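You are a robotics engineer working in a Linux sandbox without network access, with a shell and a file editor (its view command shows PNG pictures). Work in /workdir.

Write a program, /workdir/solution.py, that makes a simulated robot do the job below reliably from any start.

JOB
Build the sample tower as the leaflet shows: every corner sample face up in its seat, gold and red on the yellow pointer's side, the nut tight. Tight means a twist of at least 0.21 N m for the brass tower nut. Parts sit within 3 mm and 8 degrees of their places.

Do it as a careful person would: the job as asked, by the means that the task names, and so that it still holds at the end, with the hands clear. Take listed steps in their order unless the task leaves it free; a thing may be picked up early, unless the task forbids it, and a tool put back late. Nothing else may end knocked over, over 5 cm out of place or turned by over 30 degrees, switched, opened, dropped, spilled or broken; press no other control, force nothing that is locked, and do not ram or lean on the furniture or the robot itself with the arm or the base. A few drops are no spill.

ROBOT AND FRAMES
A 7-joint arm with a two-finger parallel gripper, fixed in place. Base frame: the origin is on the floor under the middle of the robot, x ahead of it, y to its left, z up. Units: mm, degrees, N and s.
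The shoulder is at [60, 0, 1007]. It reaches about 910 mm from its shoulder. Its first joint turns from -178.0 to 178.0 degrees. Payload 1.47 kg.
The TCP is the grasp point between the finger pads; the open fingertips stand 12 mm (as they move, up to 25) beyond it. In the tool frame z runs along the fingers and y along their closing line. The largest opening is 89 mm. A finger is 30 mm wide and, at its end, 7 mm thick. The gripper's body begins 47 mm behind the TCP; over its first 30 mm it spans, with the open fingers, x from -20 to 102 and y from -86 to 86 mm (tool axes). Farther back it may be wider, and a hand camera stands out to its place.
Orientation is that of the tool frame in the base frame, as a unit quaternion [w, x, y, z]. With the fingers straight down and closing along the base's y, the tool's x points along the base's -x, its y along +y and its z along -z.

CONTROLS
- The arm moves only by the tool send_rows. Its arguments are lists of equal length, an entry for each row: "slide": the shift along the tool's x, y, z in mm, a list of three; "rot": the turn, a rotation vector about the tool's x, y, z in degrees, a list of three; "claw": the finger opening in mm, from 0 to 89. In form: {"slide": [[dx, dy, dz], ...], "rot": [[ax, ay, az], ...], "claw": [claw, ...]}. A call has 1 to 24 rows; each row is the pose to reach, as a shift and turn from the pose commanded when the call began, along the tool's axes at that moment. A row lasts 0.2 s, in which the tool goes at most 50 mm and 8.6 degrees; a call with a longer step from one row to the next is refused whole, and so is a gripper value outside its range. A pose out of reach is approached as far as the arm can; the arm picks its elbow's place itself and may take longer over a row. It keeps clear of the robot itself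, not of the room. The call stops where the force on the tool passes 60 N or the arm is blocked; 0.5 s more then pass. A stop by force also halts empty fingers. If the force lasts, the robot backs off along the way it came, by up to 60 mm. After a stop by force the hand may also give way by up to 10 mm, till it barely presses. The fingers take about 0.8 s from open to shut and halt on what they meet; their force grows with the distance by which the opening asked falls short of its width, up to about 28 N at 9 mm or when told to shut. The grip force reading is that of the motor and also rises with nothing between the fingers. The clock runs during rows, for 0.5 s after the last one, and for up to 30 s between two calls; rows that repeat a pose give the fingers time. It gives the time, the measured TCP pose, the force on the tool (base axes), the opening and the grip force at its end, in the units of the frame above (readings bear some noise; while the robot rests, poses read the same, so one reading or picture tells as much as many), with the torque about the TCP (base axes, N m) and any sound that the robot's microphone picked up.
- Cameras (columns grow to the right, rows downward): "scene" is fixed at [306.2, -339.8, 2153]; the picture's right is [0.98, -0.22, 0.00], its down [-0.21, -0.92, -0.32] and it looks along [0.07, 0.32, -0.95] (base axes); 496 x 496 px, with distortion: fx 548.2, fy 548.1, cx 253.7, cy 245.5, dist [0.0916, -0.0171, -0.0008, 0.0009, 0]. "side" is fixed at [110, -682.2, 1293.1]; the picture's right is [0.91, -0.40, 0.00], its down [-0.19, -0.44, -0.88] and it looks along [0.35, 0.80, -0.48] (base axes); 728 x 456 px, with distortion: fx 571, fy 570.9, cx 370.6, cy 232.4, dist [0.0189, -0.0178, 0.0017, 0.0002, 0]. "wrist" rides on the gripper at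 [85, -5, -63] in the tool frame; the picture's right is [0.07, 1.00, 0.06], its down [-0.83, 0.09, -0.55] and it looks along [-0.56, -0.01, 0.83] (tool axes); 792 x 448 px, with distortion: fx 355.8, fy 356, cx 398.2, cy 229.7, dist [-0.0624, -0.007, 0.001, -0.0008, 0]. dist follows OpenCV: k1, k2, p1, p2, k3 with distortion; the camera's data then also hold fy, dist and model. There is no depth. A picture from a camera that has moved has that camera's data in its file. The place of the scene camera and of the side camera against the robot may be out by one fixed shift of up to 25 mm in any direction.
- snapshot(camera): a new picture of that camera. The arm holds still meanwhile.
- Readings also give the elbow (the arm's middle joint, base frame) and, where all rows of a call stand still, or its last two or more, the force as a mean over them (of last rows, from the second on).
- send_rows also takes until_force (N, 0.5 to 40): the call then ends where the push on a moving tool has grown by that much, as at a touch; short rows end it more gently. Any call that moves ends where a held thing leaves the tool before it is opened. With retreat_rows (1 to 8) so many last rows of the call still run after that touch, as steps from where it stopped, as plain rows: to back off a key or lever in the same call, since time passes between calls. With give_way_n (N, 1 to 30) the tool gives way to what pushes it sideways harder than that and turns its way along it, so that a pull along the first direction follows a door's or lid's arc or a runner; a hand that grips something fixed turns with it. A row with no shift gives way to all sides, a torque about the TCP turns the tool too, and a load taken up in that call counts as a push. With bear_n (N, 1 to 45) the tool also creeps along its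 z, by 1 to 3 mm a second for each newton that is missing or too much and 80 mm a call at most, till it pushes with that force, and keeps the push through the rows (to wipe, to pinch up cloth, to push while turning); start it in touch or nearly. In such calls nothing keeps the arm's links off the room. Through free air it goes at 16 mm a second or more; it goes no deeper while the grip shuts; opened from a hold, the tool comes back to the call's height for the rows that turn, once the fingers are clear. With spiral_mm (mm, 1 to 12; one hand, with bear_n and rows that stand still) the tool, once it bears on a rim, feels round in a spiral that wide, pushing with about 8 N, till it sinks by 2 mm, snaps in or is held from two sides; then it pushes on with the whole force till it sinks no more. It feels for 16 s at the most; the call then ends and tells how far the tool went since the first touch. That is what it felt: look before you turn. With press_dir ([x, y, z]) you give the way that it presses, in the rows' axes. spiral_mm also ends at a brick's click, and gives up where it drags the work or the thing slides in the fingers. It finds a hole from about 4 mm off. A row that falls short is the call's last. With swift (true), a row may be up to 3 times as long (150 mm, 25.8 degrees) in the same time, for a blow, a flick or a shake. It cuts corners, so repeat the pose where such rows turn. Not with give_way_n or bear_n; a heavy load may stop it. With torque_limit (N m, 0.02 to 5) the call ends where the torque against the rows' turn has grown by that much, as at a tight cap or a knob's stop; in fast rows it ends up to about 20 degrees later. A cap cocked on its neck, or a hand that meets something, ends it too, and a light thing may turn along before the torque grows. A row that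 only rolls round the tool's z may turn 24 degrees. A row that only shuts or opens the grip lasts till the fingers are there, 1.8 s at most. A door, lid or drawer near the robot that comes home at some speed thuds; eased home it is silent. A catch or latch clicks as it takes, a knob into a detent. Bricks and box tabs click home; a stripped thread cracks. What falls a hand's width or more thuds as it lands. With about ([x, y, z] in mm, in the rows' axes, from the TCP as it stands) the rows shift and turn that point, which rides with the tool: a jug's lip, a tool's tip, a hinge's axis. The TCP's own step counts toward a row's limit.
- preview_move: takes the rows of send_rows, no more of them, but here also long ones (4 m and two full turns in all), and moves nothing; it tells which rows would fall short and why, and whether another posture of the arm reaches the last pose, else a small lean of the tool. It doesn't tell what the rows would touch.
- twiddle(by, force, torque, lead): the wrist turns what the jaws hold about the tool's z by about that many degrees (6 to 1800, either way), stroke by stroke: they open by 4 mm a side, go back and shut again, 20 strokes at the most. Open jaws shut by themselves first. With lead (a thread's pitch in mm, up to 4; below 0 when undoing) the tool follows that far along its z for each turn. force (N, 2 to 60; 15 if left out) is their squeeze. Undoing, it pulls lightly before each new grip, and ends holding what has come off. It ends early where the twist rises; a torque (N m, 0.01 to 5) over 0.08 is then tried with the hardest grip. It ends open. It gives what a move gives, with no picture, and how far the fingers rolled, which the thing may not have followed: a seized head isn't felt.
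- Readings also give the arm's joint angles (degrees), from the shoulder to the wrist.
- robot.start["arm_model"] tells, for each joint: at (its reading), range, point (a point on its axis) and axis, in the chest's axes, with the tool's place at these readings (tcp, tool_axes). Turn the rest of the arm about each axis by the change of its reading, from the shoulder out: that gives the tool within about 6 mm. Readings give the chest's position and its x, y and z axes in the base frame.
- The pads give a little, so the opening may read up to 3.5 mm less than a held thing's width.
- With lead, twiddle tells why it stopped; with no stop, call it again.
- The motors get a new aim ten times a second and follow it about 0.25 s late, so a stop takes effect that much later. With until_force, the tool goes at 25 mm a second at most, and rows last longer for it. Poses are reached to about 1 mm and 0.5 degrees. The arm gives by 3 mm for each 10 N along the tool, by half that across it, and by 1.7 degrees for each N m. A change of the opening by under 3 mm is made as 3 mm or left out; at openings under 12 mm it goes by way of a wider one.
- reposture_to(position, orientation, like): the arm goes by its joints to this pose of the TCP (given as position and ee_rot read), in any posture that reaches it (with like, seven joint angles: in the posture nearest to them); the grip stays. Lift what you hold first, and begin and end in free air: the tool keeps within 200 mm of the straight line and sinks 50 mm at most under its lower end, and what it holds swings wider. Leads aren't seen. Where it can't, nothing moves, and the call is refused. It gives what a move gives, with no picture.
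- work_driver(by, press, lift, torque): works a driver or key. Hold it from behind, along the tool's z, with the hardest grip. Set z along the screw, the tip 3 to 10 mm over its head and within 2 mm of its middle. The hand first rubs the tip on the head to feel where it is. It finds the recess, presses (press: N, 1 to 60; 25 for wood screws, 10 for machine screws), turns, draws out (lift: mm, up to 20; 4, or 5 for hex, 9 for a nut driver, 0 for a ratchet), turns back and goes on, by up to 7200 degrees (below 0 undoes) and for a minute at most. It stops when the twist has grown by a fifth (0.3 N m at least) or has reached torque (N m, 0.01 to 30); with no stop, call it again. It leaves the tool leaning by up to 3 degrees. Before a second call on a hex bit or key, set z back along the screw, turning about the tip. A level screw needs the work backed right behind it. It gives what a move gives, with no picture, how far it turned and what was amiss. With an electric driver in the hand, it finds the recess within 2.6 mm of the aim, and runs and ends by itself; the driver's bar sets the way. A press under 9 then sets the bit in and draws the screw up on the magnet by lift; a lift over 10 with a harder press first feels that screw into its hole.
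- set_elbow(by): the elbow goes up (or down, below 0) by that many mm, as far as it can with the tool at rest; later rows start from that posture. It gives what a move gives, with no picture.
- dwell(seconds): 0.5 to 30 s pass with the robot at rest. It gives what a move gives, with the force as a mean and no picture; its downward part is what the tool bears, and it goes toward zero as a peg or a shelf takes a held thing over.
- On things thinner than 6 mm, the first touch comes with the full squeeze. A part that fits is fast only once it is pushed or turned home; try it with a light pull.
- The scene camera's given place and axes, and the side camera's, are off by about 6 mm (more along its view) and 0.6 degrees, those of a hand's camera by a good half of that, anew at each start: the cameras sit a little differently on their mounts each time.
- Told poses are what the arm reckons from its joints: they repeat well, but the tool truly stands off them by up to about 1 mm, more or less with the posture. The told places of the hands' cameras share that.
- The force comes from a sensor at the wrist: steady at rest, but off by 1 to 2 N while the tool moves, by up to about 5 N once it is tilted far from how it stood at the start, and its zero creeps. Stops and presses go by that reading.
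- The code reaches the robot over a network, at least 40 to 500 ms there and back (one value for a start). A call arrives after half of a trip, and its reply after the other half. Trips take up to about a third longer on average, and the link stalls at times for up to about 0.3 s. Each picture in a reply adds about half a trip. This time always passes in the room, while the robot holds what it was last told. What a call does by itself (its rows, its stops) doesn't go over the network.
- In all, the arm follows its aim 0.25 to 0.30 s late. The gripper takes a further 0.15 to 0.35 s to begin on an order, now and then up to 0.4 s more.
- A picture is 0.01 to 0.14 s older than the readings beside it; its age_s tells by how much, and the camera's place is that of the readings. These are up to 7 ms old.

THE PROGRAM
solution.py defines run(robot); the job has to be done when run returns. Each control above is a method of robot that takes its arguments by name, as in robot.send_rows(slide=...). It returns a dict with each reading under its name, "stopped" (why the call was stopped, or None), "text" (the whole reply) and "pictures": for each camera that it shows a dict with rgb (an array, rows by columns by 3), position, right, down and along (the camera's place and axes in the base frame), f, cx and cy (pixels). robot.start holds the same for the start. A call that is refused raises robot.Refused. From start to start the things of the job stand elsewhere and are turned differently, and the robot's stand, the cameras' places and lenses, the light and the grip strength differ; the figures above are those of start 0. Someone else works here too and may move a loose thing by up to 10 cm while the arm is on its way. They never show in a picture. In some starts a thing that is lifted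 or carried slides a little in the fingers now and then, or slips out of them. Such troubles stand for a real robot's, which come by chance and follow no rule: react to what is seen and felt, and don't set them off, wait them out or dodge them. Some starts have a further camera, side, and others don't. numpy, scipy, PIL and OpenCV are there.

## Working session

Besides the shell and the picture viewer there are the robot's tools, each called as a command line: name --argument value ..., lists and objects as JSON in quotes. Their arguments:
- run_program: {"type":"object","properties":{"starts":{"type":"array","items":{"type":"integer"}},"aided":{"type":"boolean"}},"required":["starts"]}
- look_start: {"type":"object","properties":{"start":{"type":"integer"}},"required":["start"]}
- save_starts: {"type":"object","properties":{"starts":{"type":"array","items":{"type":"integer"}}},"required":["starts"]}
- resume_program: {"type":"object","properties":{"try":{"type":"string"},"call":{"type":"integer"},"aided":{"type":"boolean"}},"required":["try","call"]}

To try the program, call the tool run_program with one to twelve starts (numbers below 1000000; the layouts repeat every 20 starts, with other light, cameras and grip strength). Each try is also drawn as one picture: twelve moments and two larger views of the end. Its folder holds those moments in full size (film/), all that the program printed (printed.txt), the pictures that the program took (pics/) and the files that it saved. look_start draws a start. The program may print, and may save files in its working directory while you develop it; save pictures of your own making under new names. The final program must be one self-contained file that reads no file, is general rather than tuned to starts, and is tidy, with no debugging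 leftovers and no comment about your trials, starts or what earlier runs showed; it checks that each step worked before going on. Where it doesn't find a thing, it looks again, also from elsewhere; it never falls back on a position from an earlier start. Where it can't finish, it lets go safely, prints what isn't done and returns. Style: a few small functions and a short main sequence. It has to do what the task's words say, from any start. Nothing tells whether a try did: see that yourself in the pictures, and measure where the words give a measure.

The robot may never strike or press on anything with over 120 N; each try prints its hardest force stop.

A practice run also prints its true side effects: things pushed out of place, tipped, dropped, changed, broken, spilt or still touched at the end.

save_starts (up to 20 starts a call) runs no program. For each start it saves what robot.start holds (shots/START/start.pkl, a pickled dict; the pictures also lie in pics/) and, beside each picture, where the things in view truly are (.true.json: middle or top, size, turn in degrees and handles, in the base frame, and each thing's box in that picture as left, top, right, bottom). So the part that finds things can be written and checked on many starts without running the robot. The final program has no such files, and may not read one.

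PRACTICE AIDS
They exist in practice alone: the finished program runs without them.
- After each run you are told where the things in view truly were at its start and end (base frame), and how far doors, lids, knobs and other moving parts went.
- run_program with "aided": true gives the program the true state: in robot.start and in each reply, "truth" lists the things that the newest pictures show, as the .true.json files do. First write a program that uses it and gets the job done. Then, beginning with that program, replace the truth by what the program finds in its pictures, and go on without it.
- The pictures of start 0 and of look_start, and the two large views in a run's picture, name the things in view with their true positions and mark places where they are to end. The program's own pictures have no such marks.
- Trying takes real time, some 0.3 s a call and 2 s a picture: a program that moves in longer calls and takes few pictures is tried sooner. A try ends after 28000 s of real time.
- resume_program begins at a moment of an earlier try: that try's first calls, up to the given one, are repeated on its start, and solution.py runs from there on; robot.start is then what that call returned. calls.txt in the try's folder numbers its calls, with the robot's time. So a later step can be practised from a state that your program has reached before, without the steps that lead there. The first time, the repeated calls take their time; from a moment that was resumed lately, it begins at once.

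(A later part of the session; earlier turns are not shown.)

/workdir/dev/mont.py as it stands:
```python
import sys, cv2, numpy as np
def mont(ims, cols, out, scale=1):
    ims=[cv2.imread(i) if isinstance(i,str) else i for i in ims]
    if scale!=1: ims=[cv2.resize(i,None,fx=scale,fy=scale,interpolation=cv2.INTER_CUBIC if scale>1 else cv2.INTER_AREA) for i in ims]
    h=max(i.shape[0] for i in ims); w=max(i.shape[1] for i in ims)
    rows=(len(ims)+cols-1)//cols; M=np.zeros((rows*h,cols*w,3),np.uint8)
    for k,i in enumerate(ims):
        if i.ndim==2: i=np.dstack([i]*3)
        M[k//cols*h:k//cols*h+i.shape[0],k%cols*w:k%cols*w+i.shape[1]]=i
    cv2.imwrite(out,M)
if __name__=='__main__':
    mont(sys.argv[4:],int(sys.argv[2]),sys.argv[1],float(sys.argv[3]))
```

run_program --starts '[900,902,903,906,907,909,910,911,914,916,917,919]'

```text
start 900: the program ran to its end; ended at 1426 s after 636 calls; force stops 0; side effects: none; picture: runs/045_start900/film.png
truly, at the start (base frame, mm): tower foot middle [438.0, 200.0, 839.0], turned -83.0 degrees; black sleeve middle [199.0, 603.0, 764.0], turned -172.0 degrees; large tier middle [432.0, 577.0, 764.0], turned -173.0 degrees; large gold corner sample middle [446.0, 13.0, 761.0], turned -21.0 degrees; large red corner sample middle [589.0, 95.0, 761.0], turned -135.0 degrees; large blue corner sample middle [362.0, -15.0, 761.0], turned -25.0 degrees; large white corner sample middle [525.0, 53.0, 761.0], turned -31.0 degrees; black sleeve middle [179.0, 507.0, 764.0], turned 48.0 degrees; medium tier middle [276.0, 345.0, 764.0], turned -160.0 degrees; medium gold corner sample middle [632.0, -72.0, 761.0], turned -80.0 degrees; medium red corner sample middle [406.0, -124.0, 761.0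], turned -28.0 degrees; medium blue corner sample middle [535.0, -75.0, 761.0], turned 174.0 degrees; medium white corner sample middle [473.0, -84.0, 761.0], turned -27.0 degrees; black sleeve middle [247.0, 457.0, 764.0], turned -169.0 degrees; small tier middle [449.0, 380.0, 764.0], turned 8.0 degrees; small gold corner sample middle [562.0, -212.0, 760.0], turned -103.0 degrees
truly, at the end (base frame, mm): tower foot middle [438.0, 200.0, 839.0], turned -83.0 degrees; black sleeve middle [452.0, 201.0, 818.0], turned 139.0 degrees; large tier middle [452.0, 202.0, 795.0], turned -174.0 degrees; large gold corner sample middle [404.0, 241.0, 798.0], turned -84.0 degrees; large red corner sample middle [412.0, 154.0, 798.0], turned 6.0 degrees; large blue corner sample middle [499.0, 163.0, 798.0], turned 98.0 degrees; large white corner sample middle [491.0, 250.0, 798.0], turned -174.0 degrees; black sleeve middle [451.0, 201.0, 772.0], turned -1.0 degrees; medium tier middle [452.0, 202.0, 841.0], turned -175.0 degrees; medium gold corner sample middle [414.0, 234.0, 843.0], turned -84.0 degrees; medium red corner sample middle [420.0, 164.0, 843.0], turned 4.0 degrees; medium blue corner sample middle [489.0, 170.0, 843.0], turned 95.0 degrees; medium white corner sample middle [485.0, 240.0, 843.0], turned -175.0 degrees; black sleeve middle [453.0, 202.0, 864.0], turned 137.0 degrees; small tier middle [452.0, 202.0, 886.0], turned 4.0 degrees; small gold corner sample middle [423.0, 227.0, 888.0], turned -86.0 degrees
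Trouble with the sleeve: the sleeve is no longer where it was
Trouble with the large red sample: the large red sample was not lifted
The tower is built and the nut is tight.

start 902: the program ran to its end; ended at 1708 s after 736 calls; force stops 0; side effects: none; picture: runs/045_start902/film.png
truly, at the start (base frame, mm): tower foot middle [545.0, 250.0, 847.0], turned -178.0 degrees; black sleeve middle [477.0, 682.0, 769.0], turned 6.0 degrees; large tier middle [655.0, 591.0, 769.0], turned 86.0 degrees; large gold corner sample middle [618.0, 32.0, 765.0], turned -47.0 degrees; large red corner sample middle [540.0, 49.0, 765.0], turned -29.0 degrees; large blue corner sample middle [445.0, 4.0, 765.0], turned 123.0 degrees; large white corner sample middle [686.0, 23.0, 765.0], turned -97.0 degrees; black sleeve middle [577.0, 486.0, 769.0], turned -50.0 degrees; medium tier middle [476.0, 428.0, 769.0], turned 89.0 degrees; medium gold corner sample middle [617.0, -66.0, 765.0], turned -77.0 degrees; medium red corner sample middle [456.0, -95.0, 765.0], turned 146.0 degrees; medium blue corner sample middle [676.0, -113.0, 765.0], turned 159.0 degrees; medium white corner sample middle [525.0, -109.0, 765.0], turned 121.0 degrees; black sleeve middle [474.0, 524.0, 769.0], turned 28.0 degrees; small tier middle [683.0, 428.0, 769.0], turned -176.0 degrees; small gold corner sample middle [463.0, -212.0, 764.0], turned 149.0 degrees
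truly, at the end (base frame, mm): tower foot middle [546.0, 248.0, 847.0], turned 180.0 degrees; black sleeve middle [546.0, 234.0, 873.0], turned -24.0 degrees; large tier middle [546.0, 234.0, 801.0], turned 1.0 degrees; large gold corner sample middle [591.0, 280.0, 804.0], turned -179.0 degrees; large red corner sample middle [498.0, 279.0, 804.0], turned -88.0 degrees; large blue corner sample middle [500.0, 186.0, 804.0], turned 2.0 degrees; large white corner sample middle [593.0, 189.0, 804.0], turned 90.0 degrees; black sleeve middle [546.0, 234.0, 825.0], turned -66.0 degrees; medium tier middle [546.0, 234.0, 849.0], turned 1.0 degrees; medium gold corner sample middle [582.0, 271.0, 852.0], turned -179.0 degrees; medium red corner sample middle [507.0, 270.0, 852.0], turned -89.0 degrees; medium blue corner sample middle [510.0, 195.0, 852.0], turned 1.0 degrees; medium white corner sample middle [584.0, 198.0, 852.0], turned 91.0 degrees; black sleeve middle [546.0, 234.0, 777.0], turned 25.0 degrees; small tier middle [546.0, 234.0, 897.0], turned 93.0 degrees; small gold corner sample middle [573.0, 264.0, 899.0], turned -178.0 degrees
Trouble with the small gold sample: the arm did not get where it should (stopped in row 18: the held thing left the tool; the commanded pose is now the measured one)
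Trouble with the nut: the arm did not get where it should (stopped in row 7: the held thing left the tool; the commanded pose is now the measured one)
The tower is built and the nut is tight.

start 903: the program ran to its end; ended at 1603 s after 640 calls; force stops 0; side effects: none; picture: runs/045_start903/film.png
truly, at the start (base frame, mm): tower foot middle [522.0, 67.0, 838.0], turned 65.0 degrees; black sleeve middle [530.0, 496.0, 765.0], turned 94.0 degrees; large tier middle [707.0, 397.0, 765.0], turned -43.0 degrees; large gold corner sample middle [456.0, -112.0, 762.0], turned -54.0 degrees; large red corner sample middle [640.0, -169.0, 760.0], turned 28.0 degrees; large blue corner sample middle [526.0, -124.0, 762.0], turned -53.0 degrees; large white corner sample middle [348.0, -85.0, 762.0], turned 109.0 degrees; black sleeve middle [468.0, 431.0, 765.0], turned 177.0 degrees; medium tier middle [471.0, 270.0, 765.0], turned 169.0 degrees; medium gold corner sample middle [341.0, -229.0, 762.0], turned -40.0 degrees; medium red corner sample middle [470.0, -267.0, 762.0], turned 129.0 degrees; medium blue corner sample middle [428.0, -236.0, 762.0], turned -55.0 degrees; medium white corner sample middle [552.0, -306.0, 762.0], turned -131.0 degrees; black sleeve middle [434.0, 391.0, 765.0], turned -81.0 degrees; small tier middle [609.0, 252.0, 765.0], turned 78.0 degrees; small gold corner sample middle [260.0, -331.0, 758.0], turned 80.0 degrees
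truly, at the end (base frame, mm): tower foot middle [521.0, 67.0, 838.0], turned 65.0 degrees; black sleeve middle [508.0, 73.0, 773.0], turned 58.0 degrees; large tier middle [508.0, 73.0, 795.0], turned -24.0 degrees; large gold corner sample middle [530.0, 17.0, 798.0], turned 65.0 degrees; large red corner sample middle [565.0, 95.0, 798.0], turned 156.0 degrees; large blue corner sample middle [487.0, 130.0, 798.0], turned -114.0 degrees; large white corner sample middle [451.0, 52.0, 798.0], turned -24.0 degrees; black sleeve middle [509.0, 73.0, 818.0], turned 139.0 degrees; medium tier middle [508.0, 73.0, 840.0], turned 154.0 degrees; medium gold corner sample middle [525.0, 27.0, 842.0], turned 65.0 degrees; medium red corner sample middle [555.0, 89.0, 842.0], turned 154.0 degrees; medium blue corner sample middle [492.0, 120.0, 842.0], turned -116.0 degrees; medium white corner sample middle [462.0, 58.0, 842.0], turned -26.0 degrees; black sleeve middle [508.0, 73.0, 863.0], turned -121.0 degrees; small tier middle [508.0, 73.0, 885.0], turned -26.0 degrees; small gold corner sample middle [520.0, 38.0, 887.0], turned 64.0 degrees
The tower is built and the nut is tight.

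start 906: the program ran to its end; ended at 1341 s after 583 calls; force stops 0; side effects: none; picture: runs/045_start906/film.png
truly, at the start (base frame, mm): tower foot middle [629.0, 26.0, 829.0], turned 76.0 degrees; black sleeve middle [496.0, 499.0, 753.0], turned -136.0 degrees; large tier middle [688.0, 388.0, 753.0], turned 84.0 degrees; large gold corner sample middle [591.0, -117.0, 750.0], turned 10.0 degrees; large red corner sample middle [633.0, -189.0, 750.0], turned 58.0 degrees; large blue corner sample middle [496.0, -130.0, 750.0], turned 126.0 degrees; large white corner sample middle [445.0, -75.0, 750.0], turned -56.0 degrees; black sleeve middle [481.0, 467.0, 753.0], turned 135.0 degrees; medium tier middle [500.0, 260.0, 753.0], turned 85.0 degrees; medium gold corner sample middle [549.0, -259.0, 750.0], turned -66.0 degrees; medium red corner sample middle [621.0, -294.0, 750.0], turned -78.0 degrees; medium blue corner sample middle [373.0, -171.0, 750.0], turned 73.0 degrees; medium white corner sample middle [478.0, -222.0, 750.0], turned -101.0 degrees; black sleeve middle [559.0, 355.0, 753.0], turned 5.0 degrees; small tier middle [698.0, 226.0, 753.0], turned 85.0 degrees; small gold corner sample middle [579.0, -362.0, 749.0], turned -135.0 degrees
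truly, at the end (base frame, mm): tower foot middle [628.0, 28.0, 829.0], turned 77.0 degrees; black sleeve middle [614.0, 31.0, 854.0], turned -178.0 degrees; large tier middle [614.0, 31.0, 785.0], turned 77.0 degrees; large gold corner sample middle [647.0, -22.0, 788.0], turned 76.0 degrees; large red corner sample middle [667.0, 65.0, 788.0], turned 166.0 degrees; large blue corner sample middle [582.0, 85.0, 788.0], turned -103.0 degrees; large white corner sample middle [560.0, -1.0, 788.0], turned -13.0 degrees; black sleeve middle [615.0, 31.0, 808.0], turned 107.0 degrees; medium tier middle [614.0, 31.0, 831.0], turned 76.0 degrees; medium gold corner sample middle [640.0, -12.0, 834.0], turned 76.0 degrees; medium red corner sample middle [657.0, 58.0, 834.0], turned 166.0 degrees; medium blue corner sample middle [588.0, 74.0, 834.0], turned -104.0 degrees; medium white corner sample middle [570.0, 6.0, 834.0], turned -14.0 degrees; black sleeve middle [614.0, 31.0, 762.0], turned -24.0 degrees; small tier middle [614.0, 31.0, 877.0], turned -13.0 degrees; small gold corner sample middle [636.0, -3.0, 879.0], turned 78.0 degrees
The tower is built and the nut is tight.

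start 907: the program ran to its end; ended at 1582 s after 602 calls; force stops 0; side effects: none; picture: runs/045_start907/film.png
truly, at the start (base frame, mm): tower foot middle [385.0, 195.0, 835.0], turned -91.0 degrees; black sleeve middle [184.0, 596.0, 753.0], turned -171.0 degrees; large tier middle [403.0, 551.0, 762.0], turned 104.0 degrees; large gold corner sample middle [509.0, 52.0, 760.0], turned 133.0 degrees; large red corner sample middle [439.0, 39.0, 760.0], turned 142.0 degrees; large blue corner sample middle [314.0, 28.0, 760.0], turned 155.0 degrees; large white corner sample middle [377.0, 13.0, 760.0], turned 111.0 degrees; black sleeve middle [213.0, 512.0, 762.0], turned -157.0 degrees; medium tier middle [280.0, 344.0, 762.0], turned 108.0 degrees; medium gold corner sample middle [399.0, -85.0, 759.0], turned 128.0 degrees; medium red corner sample middle [355.0, -86.0, 759.0], turned -51.0 degrees; medium blue corner sample middle [477.0, -53.0, 759.0], turned -38.0 degrees; medium white corner sample middle [555.0, -42.0, 759.0], turned -46.0 degrees; black sleeve middle [211.0, 453.0, 762.0], turned 95.0 degrees; small tier middle [477.0, 401.0, 762.0], turned 107.0 degrees; small gold corner sample middle [292.0, -226.0, 752.0], turned 24.0 degrees
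truly, at the end (base frame, mm): tower foot middle [385.0, 195.0, 835.0], turned -91.0 degrees; black sleeve middle [398.0, 194.0, 859.0], turned 144.0 degrees; large tier middle [399.0, 195.0, 792.0], turned 177.0 degrees; large gold corner sample middle [358.0, 240.0, 795.0], turned -91.0 degrees; large red corner sample middle [355.0, 154.0, 795.0], turned -2.0 degrees; large blue corner sample middle [440.0, 151.0, 795.0], turned 88.0 degrees; large white corner sample middle [444.0, 235.0, 795.0], turned 177.0 degrees; black sleeve middle [399.0, 195.0, 815.0], turned 155.0 degrees; medium tier middle [398.0, 195.0, 837.0], turned 89.0 degrees; medium gold corner sample middle [365.0, 230.0, 839.0], turned -91.0 degrees; medium red corner sample middle [363.0, 161.0, 839.0], turned -1.0 degrees; medium blue corner sample middle [432.0, 160.0, 839.0], turned 89.0 degrees; medium white corner sample middle [434.0, 228.0, 839.0], turned 179.0 degrees; black sleeve middle [398.0, 194.0, 770.0], turned 65.0 degrees; small tier middle [399.0, 194.0, 881.0], turned 89.0 degrees; small gold corner sample middle [373.0, 221.0, 883.0], turned -91.0 degrees
The tower is built and the nut is tight.

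start 909: the program ran to its end; ended at 1385 s after 638 calls; force stops 0; side effects: none; picture: runs/045_start909/film.png
truly, at the start (base frame, mm): tower foot middle [484.0, 231.0, 841.0], turned 8.0 degrees; black sleeve middle [199.0, 609.0, 767.0], turned 70.0 degrees; large tier middle [394.0, 589.0, 767.0], turned 102.0 degrees; large gold corner sample middle [512.0, 66.0, 763.0], turned -50.0 degrees; large red corner sample middle [581.0, 110.0, 763.0], turned -157.0 degrees; large blue corner sample middle [432.0, 52.0, 763.0], turned -40.0 degrees; large white corner sample middle [343.0, 12.0, 763.0], turned 134.0 degrees; black sleeve middle [184.0, 560.0, 767.0], turned 163.0 degrees; medium tier middle [220.0, 385.0, 767.0], turned -70.0 degrees; medium gold corner sample middle [364.0, -99.0, 763.0], turned 74.0 degrees; medium red corner sample middle [439.0, -105.0, 763.0], turned 110.0 degrees; medium blue corner sample middle [542.0, -90.0, 763.0], turned -54.0 degrees; medium white corner sample middle [608.0, -26.0, 763.0], turned -32.0 degrees; black sleeve middle [210.0, 486.0, 767.0], turned -123.0 degrees; small tier middle [459.0, 431.0, 767.0], turned 105.0 degrees; small gold corner sample middle [544.0, -164.0, 762.0], turned 32.0 degrees
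truly, at the end (base frame, mm): tower foot middle [484.0, 231.0, 841.0], turned 8.0 degrees; black sleeve middle [482.0, 245.0, 774.0], turned 18.0 degrees; large tier middle [483.0, 245.0, 797.0], turned 98.0 degrees; large gold corner sample middle [445.0, 195.0, 800.0], turned 9.0 degrees; large red corner sample middle [533.0, 209.0, 800.0], turned 99.0 degrees; large blue corner sample middle [519.0, 296.0, 800.0], turned -172.0 degrees; large white corner sample middle [433.0, 283.0, 800.0], turned -82.0 degrees; black sleeve middle [482.0, 246.0, 820.0], turned 121.0 degrees; medium tier middle [482.0, 245.0, 843.0], turned -83.0 degrees; medium gold corner sample middle [452.0, 206.0, 845.0], turned 8.0 degrees; medium red corner sample middle [522.0, 215.0, 845.0], turned 97.0 degrees; medium blue corner sample middle [513.0, 284.0, 845.0], turned -173.0 degrees; medium white corner sample middle [442.0, 276.0, 845.0], turned -83.0 degrees; black sleeve middle [482.0, 246.0, 866.0], turned -161.0 degrees; small tier middle [482.0, 245.0, 889.0], turned 97.0 degrees; small gold corner sample middle [458.0, 214.0, 891.0], turned 7.0 degrees
Trouble with the large white sample: the arm did not get where it should (stopped in row 10: the held thing left the tool; the commanded pose is now the measured one)
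The tower is built and the nut is tight.

start 910: the program ran to its end; ended at 1322 s after 590 calls; force stops 0; side effects: none; picture: runs/045_start910/film.png
truly, at the start (base frame, mm): tower foot middle [519.0, 73.0, 843.0], turned -114.0 degrees; black sleeve middle [448.0, 493.0, 766.0], turned -131.0 degrees; large tier middle [665.0, 379.0, 766.0], turned 85.0 degrees; large gold corner sample middle [437.0, -100.0, 763.0], turned -46.0 degrees; large red corner sample middle [350.0, -68.0, 763.0], turned 60.0 degrees; large blue corner sample middle [507.0, -114.0, 763.0], turned -39.0 degrees; large white corner sample middle [587.0, -112.0, 763.0], turned -35.0 degrees; black sleeve middle [457.0, 431.0, 766.0], turned -19.0 degrees; medium tier middle [436.0, 282.0, 766.0], turned 159.0 degrees; medium gold corner sample middle [566.0, -228.0, 762.0], turned 159.0 degrees; medium red corner sample middle [326.0, -172.0, 762.0], turned 147.0 degrees; medium blue corner sample middle [397.0, -219.0, 762.0], turned 104.0 degrees; medium white corner sample middle [486.0, -213.0, 762.0], turned 100.0 degrees; black sleeve middle [454.0, 380.0, 766.0], turned -100.0 degrees; small tier middle [588.0, 227.0, 766.0], turned 3.0 degrees; small gold corner sample middle [318.0, -319.0, 762.0], turned -2.0 degrees
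truly, at the end (base frame, mm): tower foot middle [573.0, 49.0, 843.0], turned -115.0 degrees; black sleeve middle [586.0, 43.0, 774.0], turned 174.0 degrees; large tier middle [587.0, 43.0, 798.0], turned 65.0 degrees; large gold corner sample middle [564.0, 103.0, 801.0], turned -115.0 degrees; large red corner sample middle [527.0, 22.0, 801.0], turned -25.0 degrees; large blue corner sample middle [608.0, -16.0, 801.0], turned 64.0 degrees; large white corner sample middle [653.0, 62.0, 803.0], turned 155.0 degrees; black sleeve middle [586.0, 43.0, 868.0], turned -57.0 degrees; medium tier middle [586.0, 43.0, 845.0], turned 156.0 degrees; medium gold corner sample middle [568.0, 91.0, 847.0], turned -114.0 degrees; medium red corner sample middle [538.0, 25.0, 847.0], turned -24.0 degrees; medium blue corner sample middle [604.0, -5.0, 847.0], turned 67.0 degrees; medium white corner sample middle [634.0, 61.0, 847.0], turned 156.0 degrees; black sleeve middle [586.0, 43.0, 821.0], turned -102.0 degrees; small tier middle [586.0, 43.0, 892.0], turned -25.0 degrees; small gold corner sample middle [572.0, 80.0, 894.0], turned -114.0 degrees
The tower is built and the nut is tight.

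start 911: the program ran to its end; ended at 1349 s after 586 calls; force stops 0; side effects: none; picture: runs/045_start911/film.png
truly, at the start (base frame, mm): tower foot middle [596.0, 203.0, 823.0], turned -103.0 degrees; black sleeve middle [397.0, 604.0, 741.0], turned 160.0 degrees; large tier middle [664.0, 530.0, 751.0], turned 71.0 degrees; large gold corner sample middle [521.0, 46.0, 747.0], turned 137.0 degrees; large red corner sample middle [707.0, 52.0, 747.0], turned 176.0 degrees; large blue corner sample middle [632.0, 26.0, 747.0], turned -16.0 degrees; large white corner sample middle [433.0, 29.0, 747.0], turned 151.0 degrees; black sleeve middle [582.0, 447.0, 751.0], turned 6.0 degrees; medium tier middle [462.0, 439.0, 751.0], turned -21.0 degrees; medium gold corner sample middle [596.0, -98.0, 747.0], turned 10.0 degrees; medium red corner sample middle [682.0, -126.0, 747.0], turned 99.0 degrees; medium blue corner sample middle [494.0, -67.0, 747.0], turned 143.0 degrees; medium white corner sample middle [436.0, -87.0, 747.0], turned 80.0 degrees; black sleeve middle [452.0, 580.0, 751.0], turned 3.0 degrees; small tier middle [643.0, 372.0, 751.0], turned -18.0 degrees; small gold corner sample middle [422.0, -197.0, 746.0], turned -93.0 degrees
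truly, at the end (base frame, mm): tower foot middle [597.0, 203.0, 823.0], turned -103.0 degrees; black sleeve middle [610.0, 200.0, 848.0], turned 117.0 degrees; large tier middle [610.0, 199.0, 781.0], turned 77.0 degrees; large gold corner sample middle [579.0, 251.0, 783.0], turned -102.0 degrees; large red corner sample middle [559.0, 167.0, 783.0], turned -13.0 degrees; large blue corner sample middle [643.0, 148.0, 783.0], turned 77.0 degrees; large white corner sample middle [662.0, 231.0, 783.0], turned 167.0 degrees; black sleeve middle [610.0, 199.0, 803.0], turned -6.0 degrees; medium tier middle [610.0, 200.0, 825.0], turned -13.0 degrees; medium gold corner sample middle [585.0, 241.0, 828.0], turned -103.0 degrees; medium red corner sample middle [570.0, 173.0, 828.0], turned -13.0 degrees; medium blue corner sample middle [636.0, 158.0, 828.0], turned 78.0 degrees; medium white corner sample middle [652.0, 226.0, 828.0], turned 168.0 degrees; black sleeve middle [610.0, 199.0, 758.0], turned -37.0 degrees; small tier middle [610.0, 199.0, 870.0], turned -13.0 degrees; small gold corner sample middle [591.0, 231.0, 872.0], turned -103.0 degrees
Trouble with the medium white sample: the medium white sample is no longer where it was
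The tower is built and the nut is tight.

start 914: the program ran to its end; ended at 1404 s after 634 calls; force stops 0; side effects: none; picture: runs/045_start914/film.png
truly, at the start (base frame, mm): tower foot middle [482.0, 39.0, 826.0], turned -81.0 degrees; black sleeve middle [286.0, 473.0, 742.0], turned 94.0 degrees; large tier middle [534.0, 433.0, 752.0], turned -80.0 degrees; large gold corner sample middle [422.0, -137.0, 749.0], turned 124.0 degrees; large red corner sample middle [600.0, -73.0, 749.0], turned -26.0 degrees; large blue corner sample middle [366.0, -150.0, 749.0], turned -82.0 degrees; large white corner sample middle [517.0, -146.0, 749.0], turned -79.0 degrees; black sleeve middle [350.0, 418.0, 752.0], turned -29.0 degrees; medium tier middle [384.0, 249.0, 752.0], turned -85.0 degrees; medium gold corner sample middle [360.0, -240.0, 748.0], turned -162.0 degrees; medium red corner sample middle [453.0, -253.0, 748.0], turned -53.0 degrees; medium blue corner sample middle [528.0, -248.0, 748.0], turned -42.0 degrees; medium white corner sample middle [587.0, -234.0, 748.0], turned 18.0 degrees; black sleeve middle [316.0, 384.0, 752.0], turned -21.0 degrees; small tier middle [539.0, 226.0, 752.0], turned -117.0 degrees; small gold corner sample middle [329.0, -390.0, 746.0], turned -89.0 degrees
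truly, at the end (base frame, mm): tower foot middle [483.0, 40.0, 826.0], turned -81.0 degrees; black sleeve middle [496.0, 43.0, 851.0], turned 13.0 degrees; large tier middle [497.0, 42.0, 782.0], turned -82.0 degrees; large gold corner sample middle [448.0, 80.0, 785.0], turned -81.0 degrees; large red corner sample middle [460.0, -7.0, 785.0], turned 8.0 degrees; large blue corner sample middle [546.0, 5.0, 785.0], turned 99.0 degrees; large white corner sample middle [534.0, 91.0, 785.0], turned -172.0 degrees; black sleeve middle [498.0, 42.0, 805.0], turned -79.0 degrees; medium tier middle [496.0, 43.0, 828.0], turned -81.0 degrees; medium gold corner sample middle [456.0, 71.0, 830.0], turned -81.0 degrees; medium red corner sample middle [467.0, 3.0, 830.0], turned 9.0 degrees; medium blue corner sample middle [537.0, 14.0, 830.0], turned 99.0 degrees; medium white corner sample middle [526.0, 83.0, 830.0], turned -171.0 degrees; black sleeve middle [497.0, 43.0, 759.0], turned -72.0 degrees; small tier middle [497.0, 42.0, 873.0], turned -172.0 degrees; small gold corner sample middle [466.0, 65.0, 875.0], turned -81.0 degrees
Trouble with the small blue sample: the small blue sample is no longer where it was
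The tower is built and the nut is tight.

start 916: the program ran to its end; ended at 1628 s after 698 calls; force stops 0; side effects: none; picture: runs/045_start916/film.png
truly, at the start (base frame, mm): tower foot middle [472.0, 335.0, 832.0], turned 16.0 degrees; black sleeve middle [244.0, 762.0, 759.0], turned -139.0 degrees; large tier middle [464.0, 752.0, 759.0], turned -112.0 degrees; large gold corner sample middle [529.0, 156.0, 756.0], turned 134.0 degrees; large red corner sample middle [619.0, 231.0, 756.0], turned -103.0 degrees; large blue corner sample middle [380.0, 121.0, 756.0], turned -171.0 degrees; large white corner sample middle [448.0, 137.0, 756.0], turned 129.0 degrees; black sleeve middle [244.0, 675.0, 759.0], turned -42.0 degrees; medium tier middle [307.0, 537.0, 759.0], turned -94.0 degrees; medium gold corner sample middle [435.0, 26.0, 755.0], turned 112.0 degrees; medium red corner sample middle [508.0, 50.0, 755.0], turned -8.0 degrees; medium blue corner sample middle [556.0, 58.0, 755.0], turned 178.0 degrees; medium white corner sample middle [625.0, 92.0, 755.0], turned -178.0 degrees; black sleeve middle [406.0, 518.0, 759.0], turned 92.0 degrees; small tier middle [496.0, 567.0, 759.0], turned -97.0 degrees; small gold corner sample middle [418.0, -87.0, 755.0], turned 76.0 degrees
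truly, at the end (base frame, mm): tower foot middle [472.0, 335.0, 832.0], turned 16.0 degrees; black sleeve middle [469.0, 347.0, 766.0], turned -166.0 degrees; large tier middle [468.0, 348.0, 789.0], turned -70.0 degrees; large gold corner sample middle [443.0, 293.0, 792.0], turned 20.0 degrees; large red corner sample middle [523.0, 323.0, 792.0], turned 110.0 degrees; large blue corner sample middle [493.0, 403.0, 792.0], turned -160.0 degrees; large white corner sample middle [414.0, 374.0, 792.0], turned -70.0 degrees; black sleeve middle [468.0, 349.0, 856.0], turned 86.0 degrees; medium tier middle [468.0, 348.0, 833.0], turned -161.0 degrees; medium gold corner sample middle [447.0, 304.0, 836.0], turned 19.0 degrees; medium red corner sample middle [512.0, 327.0, 836.0], turned 109.0 degrees; medium blue corner sample middle [490.0, 392.0, 836.0], turned -161.0 degrees; medium white corner sample middle [425.0, 370.0, 836.0], turned -71.0 degrees; black sleeve middle [468.0, 348.0, 811.0], turned 85.0 degrees; small tier middle [468.0, 348.0, 878.0], turned -163.0 degrees; small gold corner sample middle [451.0, 314.0, 880.0], turned 17.0 degrees
Trouble with the sleeve: the arm did not get where it should (stopped in row 15: the held thing left the tool; the commanded pose is now the measured one)
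Trouble with the sleeve: the fingers met something beside the sleeve
Trouble with the small blue sample: the arm did not get where it should (stopped in row 8: the held thing left the tool; the commanded pose is now the measured one)
The tower is built and the nut is tight.

start 917: the program ran to its end; ended at 1712 s after 759 calls; force stops 0; side effects: none; picture: runs/045_start917/film.png
truly, at the start (base frame, mm): tower foot middle [578.0, 98.0, 844.0], turned -108.0 degrees; black sleeve middle [481.0, 572.0, 757.0], turned 63.0 degrees; large tier middle [689.0, 466.0, 766.0], turned 1.0 degrees; large gold corner sample middle [517.0, -87.0, 763.0], turned -59.0 degrees; large red corner sample middle [638.0, -111.0, 763.0], turned 119.0 degrees; large blue corner sample middle [432.0, -39.0, 763.0], turned 63.0 degrees; large white corner sample middle [598.0, -97.0, 763.0], turned -63.0 degrees; black sleeve middle [493.0, 464.0, 766.0], turned 35.0 degrees; medium tier middle [509.0, 295.0, 766.0], turned 83.0 degrees; medium gold corner sample middle [481.0, -222.0, 762.0], turned -61.0 degrees; medium red corner sample middle [633.0, -245.0, 762.0], turned -136.0 degrees; medium blue corner sample middle [554.0, -216.0, 762.0], turned -108.0 degrees; medium white corner sample middle [402.0, -178.0, 762.0], turned -35.0 degrees; black sleeve middle [474.0, 396.0, 766.0], turned -132.0 degrees; small tier middle [733.0, 248.0, 766.0], turned -63.0 degrees; small gold corner sample middle [606.0, -322.0, 762.0], turned 122.0 degrees
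truly, at the end (base frame, mm): tower foot middle [582.0, 99.0, 844.0], turned -111.0 degrees; black sleeve middle [596.0, 94.0, 869.0], turned 11.0 degrees; large tier middle [595.0, 94.0, 798.0], turned -22.0 degrees; large gold corner sample middle [570.0, 153.0, 801.0], turned -111.0 degrees; large red corner sample middle [536.0, 69.0, 801.0], turned -22.0 degrees; large blue corner sample middle [621.0, 36.0, 801.0], turned 69.0 degrees; large white corner sample middle [654.0, 120.0, 801.0], turned 158.0 degrees; black sleeve middle [596.0, 95.0, 775.0], turned -11.0 degrees; medium tier middle [595.0, 94.0, 846.0], turned 68.0 degrees; medium gold corner sample middle [574.0, 141.0, 848.0], turned -111.0 degrees; medium red corner sample middle [548.0, 73.0, 848.0], turned -22.0 degrees; medium blue corner sample middle [616.0, 47.0, 848.0], turned 68.0 degrees; medium white corner sample middle [643.0, 114.0, 848.0], turned 158.0 degrees; black sleeve middle [596.0, 94.0, 822.0], turned -168.0 degrees; small tier middle [596.0, 94.0, 893.0], turned -111.0 degrees; small gold corner sample middle [579.0, 130.0, 895.0], turned -110.0 degrees
Trouble with the medium white sample: the medium white sample is no longer where it was
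The tower is built and the nut is tight.

start 919: the program ran to its end; ended at 1462 s after 647 calls; force stops 0; side effects: none; picture: runs/045_start919/film.png
truly, at the start (base frame, mm): tower foot middle [549.0, 231.0, 828.0], turned -67.0 degrees; black sleeve middle [293.0, 659.0, 752.0], turned 167.0 degrees; large tier middle [533.0, 606.0, 752.0], turned -177.0 degrees; large gold corner sample middle [439.0, 30.0, 749.0], turned -40.0 degrees; large red corner sample middle [710.0, 72.0, 746.0], turned 17.0 degrees; large blue corner sample middle [579.0, 67.0, 749.0], turned 20.0 degrees; large white corner sample middle [493.0, 31.0, 749.0], turned 153.0 degrees; black sleeve middle [294.0, 478.0, 752.0], turned 25.0 degrees; medium tier middle [436.0, 418.0, 752.0], turned 7.0 degrees; medium gold corner sample middle [447.0, -84.0, 748.0], turned -69.0 degrees; medium red corner sample middle [661.0, -13.0, 748.0], turned 32.0 degrees; medium blue corner sample middle [504.0, -62.0, 748.0], turned 162.0 degrees; medium white corner sample middle [578.0, -70.0, 748.0], turned 148.0 degrees; black sleeve middle [302.0, 429.0, 752.0], turned 11.0 degrees; small tier middle [572.0, 431.0, 752.0], turned 95.0 degrees; small gold corner sample middle [607.0, -135.0, 748.0], turned 117.0 degrees
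truly, at the end (base frame, mm): tower foot middle [548.0, 231.0, 828.0], turned -67.0 degrees; black sleeve middle [561.0, 238.0, 760.0], turned 116.0 degrees; large tier middle [560.0, 237.0, 783.0], turned 112.0 degrees; large gold corner sample middle [503.0, 262.0, 786.0], turned -68.0 degrees; large red corner sample middle [536.0, 180.0, 786.0], turned 23.0 degrees; large blue corner sample middle [618.0, 212.0, 786.0], turned 112.0 degrees; large white corner sample middle [586.0, 295.0, 786.0], turned -158.0 degrees; black sleeve middle [561.0, 237.0, 853.0], turned -35.0 degrees; medium tier middle [561.0, 237.0, 830.0], turned 21.0 degrees; medium gold corner sample middle [514.0, 257.0, 832.0], turned -69.0 degrees; medium red corner sample middle [540.0, 191.0, 832.0], turned 21.0 degrees; medium blue corner sample middle [607.0, 216.0, 832.0], turned 110.0 degrees; medium white corner sample middle [582.0, 283.0, 832.0], turned -159.0 degrees; black sleeve middle [561.0, 237.0, 806.0], turned -28.0 degrees; small tier middle [561.0, 237.0, 876.0], turned 22.0 degrees; small gold corner sample middle [524.0, 252.0, 878.0], turned -67.0 degrees
Trouble with the large tier: the large tier was not lifted
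Trouble with the large red sample: the arm did not get where it should (stopped in row 1: the held thing left the tool; the commanded pose is now the measured one)
Trouble with the medium tier: the medium tier was not lifted
The tower is built and the nut is tight.
```

```bash
cd /workdir
R=runs/045_start910; ls $R/pics | head -4; ls $R/pics | wc -l; sed -n '1,3p;95,215p' $R/calls.txt | awk '{printf "%s:%s ", $1, substr($2,1,4) $3 $4} END{print ""}' | cut -c1-2600; cat dev/common.py | head -40
```

```text
000_scene.json
000_scene.png
000_side.json
000_side.png
328
1:0.1ssnapshot 2:1.1ssend_rows 3:2.4sreposture_to 95:208.ssend_rows 96:212.ssend_rows 97:216.ssend_rows 98:217.ssnapshot 99:219.ssend_rows 100:226.ssend_rows 101:226.ssnapshot 102:228.ssend_rows 103:230.ssend_rows 104:231.ssend_rows 105:235.ssend_rows 106:235.ssnapshot 107:238.ssend_rows 108:240.ssend_rows 109:240.ssnapshot 110:244.ssend_rows 111:245.ssend_rows 112:246.ssnapshot 113:250.ssend_rows 114:253.ssend_rows 115:253.ssnapshot 116:256.ssend_rows 117:260.ssend_rows 118:260.ssnapshot 119:263.ssend_rows 120:265.ssend_rows 121:266.ssend_rows 122:272.ssend_rows 123:274.ssend_rows 124:280.ssend_rows 125:280.ssnapshot 126:282.ssend_rows 127:283.ssnapshot 128:284.ssend_rows 129:286.ssend_rows 130:287.ssend_rows 131:289.ssend_rows 132:292.ssend_rows 133:292.ssnapshot 134:295.ssend_rows 135:297.ssend_rows 136:297.ssnapshot 137:301.ssend_rows 138:302.ssend_rows 139:303.ssnapshot 140:306.ssend_rows 141:307.ssend_rows 142:307.ssnapshot 143:314.ssend_rows 144:315.sreposture_to 145:317.sreposture_to 146:318.ssend_rows 147:318.ssnapshot 148:321.ssend_rows 149:323.ssend_rows 150:324.ssend_rows 151:329.ssend_rows 152:335.ssend_rows 153:335.ssnapshot 154:337.ssend_rows 155:337.ssnapshot 156:339.ssend_rows 157:341.ssend_rows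 158:342.ssend_rows 159:344.ssend_rows 160:347.ssend_rows 161:348.ssnapshot 162:352.ssend_rows 163:352.ssnapshot 164:356.ssend_rows 165:358.ssend_rows 166:358.ssnapshot 167:363.ssend_rows 168:363.ssnapshot 169:365.ssend_rows 170:367.ssend_rows 171:367.ssnapshot 172:370.ssend_rows 173:372.ssend_rows 174:373.ssend_rows 175:379.ssend_rows 176:386.ssend_rows 177:386.ssnapshot 178:388.ssend_rows 179:388.ssnapshot 180:389.ssend_rows 181:391.ssend_rows 182:393.ssend_rows 183:394.ssend_rows 184:397.ssend_rows 185:397.ssnapshot 186:399.ssend_rows 187:401.ssend_rows 188:401.ssnapshot 189:404.ssend_rows 190:406.ssend_rows 191:406.ssnapshot 192:411.ssend_rows 193:411.ssnapshot 194:416.ssend_rows 195:417.ssend_rows 196:417.ssnapshot 197:420.ssend_rows 198:422.ssend_rows 199:423.ssend_rows 200:428.ssend_rows 201:434.ssend_rows 202:435.ssnapshot 203:437.ssend_rows 204:437.ssnapshot 205:438.ssend_rows 206:440.ssend_rows 207:442.ssend_rows 208:443.ssend_rows 209:445.ssend_rows 210:446.ssnapshot 211:449.ssend_rows 212:450.ssend_rows 213:450.ssnapshot 214:455.ssend_rows 215:456.ssend_rows 
import pickle, sys, time, glob, json
sys.path.insert(0,'dev')
from mont import mont
for f in sorted(glob.glob('src/*.py')): exec(compile(open(f).read(),f,'exec'))
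np.set_printoptions(precision=2,suppress=True,linewidth=170)
def sq(im,n=480):
    f=n/max(im.shape[:2]); return cv2.resize(im,None,fx=f,fy=f,interpolation=cv2.INTER_AREA if f<1 else cv2.INTER_CUBIC)
def draw(view,items,S=3,crop=True,pad=15):
    im=cv2.resize(view.rgb[:,:,::-1].astype(np.uint8),None,fx=S,fy=S,interpolation=cv2.INTER_CUBIC); A=[np.zeros((0,2))]
    for shape,T in items:
        e=Edges(view,shape,inv(view.pose)@T,3,())
        for p,w in zip(e.pixels,e.weights):
            if w>0.05: cv2.circle(im,tuple(np.round(((p+.5)*S-.5)*16).astype(int)),14,(255,255,0) if w>.5 else (255,0,255),-1,cv2.LINE_AA,4)
        A.append(e.pixels)
    A=np.vstack(A)
    if crop and len(A):
        a=np.maximum(A.min(0)-pad,0).astype(int)*S; b=(A.max(0)+pad).astype(int)*S; im=im[a[1]:b[1],a[0]:b[0]]
    return im
def truth_of(i):
    T={}
    for f in glob.glob(f'shots/{i%20}/pics/*.true.json'):
        for t in json.load(open(f))['things']: T[(t['name'],tuple(t['centre']))]=t
    out=[]
    for t in T.values():
        n=t['name'].replace('corner ','').replace('black ','').replace('tower ','')
        P=shift(*t['centre'])@turn(Z*(t['yaw']+(180 if 'sample' in n else 270 if n=='foot' else 0)))@shift(-14.5*t['size'][2]/190 if n=='foot' else 0,0,-t['size'][2]/2)
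        out.append((n,P,t['tilt']))
        if n=='foot': s=t['size'][2]/190.
    return out,s
class Fake:
    def __init__(s,i): s.start=pickle.load(open(f'shots/{i}/start.pkl','rb'))
def start_view(i):
    r=Fake(i); a=Arm(r); return View(r.start['pictures']['wrist'],a.pose,a.opening,np.zeros(6))
def log_views(path,err=None):
    log,tr=pickle.load(open(path,'rb')); err=np.zeros(6) if err is None else err
    return [(t,View(p,h,o,err)) for t,p,h,o in log]
def crops(tops,thing,n=4,size=150,r=35):
    ims=[]
    for t in sorted(tops,key=lambda t:-t.overlap(thing,t.valid.astype(np.float32))[1]**4/np.linalg.norm(t.eye-thing.middle))[:n]:
        x,y=t.cells(thing.middle).astype(int); s=np.s_[max(y-r,0):y+r,max(x-r,0):x+r]
```

```bash
cd /workdir && md5sum solution.py && ls runs/045_start910 && ls runs/045_start910/pics | grep png | head -100 && sed -n 55,180p runs/045_start910/calls.txt | cut -c1-150
```

```text
4ccc86bb768604c3a5b3b0c6d6174e50  solution.py
calls.txt
film
film.png
pics
printed.txt
solution.py
000_scene.png
000_side.png
000_wrist.png
001_wrist.png
011_wrist.png
014_wrist.png
016_wrist.png
019_wrist.png
021_wrist.png
024_wrist.png
026_wrist.png
032_wrist.png
040_wrist.png
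043_wrist.png
046_wrist.png
048_wrist.png
052_wrist.png
055_wrist.png
057_wrist.png
059_wrist.png
062_wrist.png
064_wrist.png
067_wrist.png
069_wrist.png
072_wrist.png
074_wrist.png
078_wrist.png
082_wrist.png
085_wrist.png
091_wrist.png
100_wrist.png
104_wrist.png
107_wrist.png
111_wrist.png
113_wrist.png
120_wrist.png
124_wrist.png
130_wrist.png
133_wrist.png
137_wrist.png
140_wrist.png
144_wrist.png
152_wrist.png
154_wrist.png
161_wrist.png
164_wrist.png
167_wrist.png
171_wrist.png
176_wrist.png
183_wrist.png
185_wrist.png
192_wrist.png
194_wrist.png
197_wrist.png
200_wrist.png
203_wrist.png
210_wrist.png
212_wrist.png
218_wrist.png
221_wrist.png
224_wrist.png
227_wrist.png
230_wrist.png
237_wrist.png
239_wrist.png
245_wrist.png
248_wrist.png
251_wrist.png
254_wrist.png
257_wrist.png
263_wrist.png
274_wrist.png
276_wrist.png
279_wrist.png
282_wrist.png
285_wrist.png
291_wrist.png
294_wrist.png
301_wrist.png
303_wrist.png
306_wrist.png
309_wrist.png
312_wrist.png
318_wrist.png
320_wrist.png
326_wrist.png
330_wrist.png
333_wrist.png
335_wrist.png
337_wrist.png
343_wrist.png
346_wrist.png
353_wrist.png
355_wrist.png
358_wrist.png
363_wrist.png
367_wrist.png
374_wrist.png
376_wrist.png
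383_wrist.png
55 124.9 s send_rows
56 125.0 s snapshot
57 129.3 s send_rows
58 129.5 s snapshot
59 133.7 s send_rows
60 133.9 s snapshot
61 137.8 s send_rows
62 139.2 s send_rows
63 139.3 s snapshot
64 145.0 s send_rows
65 146.1 s send_rows
66 146.3 s snapshot
67 151.2 s send_rows
68 153.2 s send_rows
69 153.4 s snapshot
70 155.7 s send_rows
71 157.0 s send_rows
72 158.3 s send_rows
73 162.7 s send_rows
74 162.8 s snapshot
75 164.8 s send_rows
76 173.3 s send_rows
77 175.2 s send_rows
78 176.7 s send_rows
79 178.2 s send_rows
80 182.0 s send_rows
81 182.2 s snapshot
82 185.2 s send_rows
83 186.9 s send_rows
84 187.1 s snapshot
85 190.5 s send_rows
86 191.9 s send_rows
87 192.0 s snapshot
88 194.1 s send_rows
89 195.2 s send_rows
90 195.3 s snapshot
91 203.7 s send_rows
92 203.8 s snapshot
93 206.3 s send_rows
94 207.6 s send_rows
95 208.9 s send_rows
96 212.9 s send_rows
97 216.9 s send_rows
98 217.0 s snapshot
99 219.0 s send_rows
100 226.4 s send_rows
101 226.6 s snapshot
102 228.6 s send_rows
103 230.1 s send_rows
104 231.6 s send_rows
105 235.3 s send_rows
106 235.5 s snapshot
107 238.5 s send_rows
108 240.1 s send_rows
109 240.3 s snapshot
110 244.5 s send_rows
111 245.8 s send_rows
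112 246.0 s snapshot
113 250.9 s send_rows
114 253.6 s send_rows
115 253.8 s snapshot
116 256.6 s send_rows
117 260.6 s send_rows
118 260.8 s snapshot
119 263.2 s send_rows
120 265.1 s send_rows
121 266.4 s send_rows
122 272.0 s send_rows
123 274.7 s send_rows
124 280.7 s send_rows
125 280.8 s snapshot
126 282.9 s send_rows
127 283.1 s snapshot
128 284.4 s send_rows
129 286.3 s send_rows
130 287.8 s send_rows
131 289.4 s send_rows
132 292.5 s send_rows
133 292.7 s snapshot
134 295.7 s send_rows
135 297.3 s send_rows
136 297.5 s snapshot
137 301.5 s send_rows
138 302.9 s send_rows
139 303.1 s snapshot
140 306.0 s send_rows
141 307.6 s send_rows
142 307.8 s snapshot
143 314.3 s send_rows
144 315.8 s reposture_to
145 317.1 s reposture_to
146 318.4 s send_rows
147 318.6 s snapshot
148 321.0 s send_rows
149 323.1 s send_rows
150 324.4 s send_rows
151 329.6 s send_rows
152 335.4 s send_rows
153 335.6 s snapshot
154 337.7 s send_rows
155 337.9 s snapshot
156 339.1 s send_rows
157 341.0 s send_rows
158 342.5 s send_rows
159 344.1 s send_rows
160 347.8 s send_rows
161 348.0 s snapshot
162 352.2 s send_rows
163 352.4 s snapshot
164 356.9 s send_rows
165 358.2 s send_rows
166 358.3 s snapshot
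167 363.0 s send_rows
168 363.1 s snapshot
169 365.2 s send_rows
170 367.6 s send_rows
171 367.7 s snapshot
172 370.1 s send_rows
173 372.0 s send_rows
174 373.3 s send_rows
175 379.1 s send_rows
176 386.2 s send_rows
177 386.4 s snapshot
178 388.4 s send_rows
179 388.6 s snapshot
180 389.8 s send_rows
```

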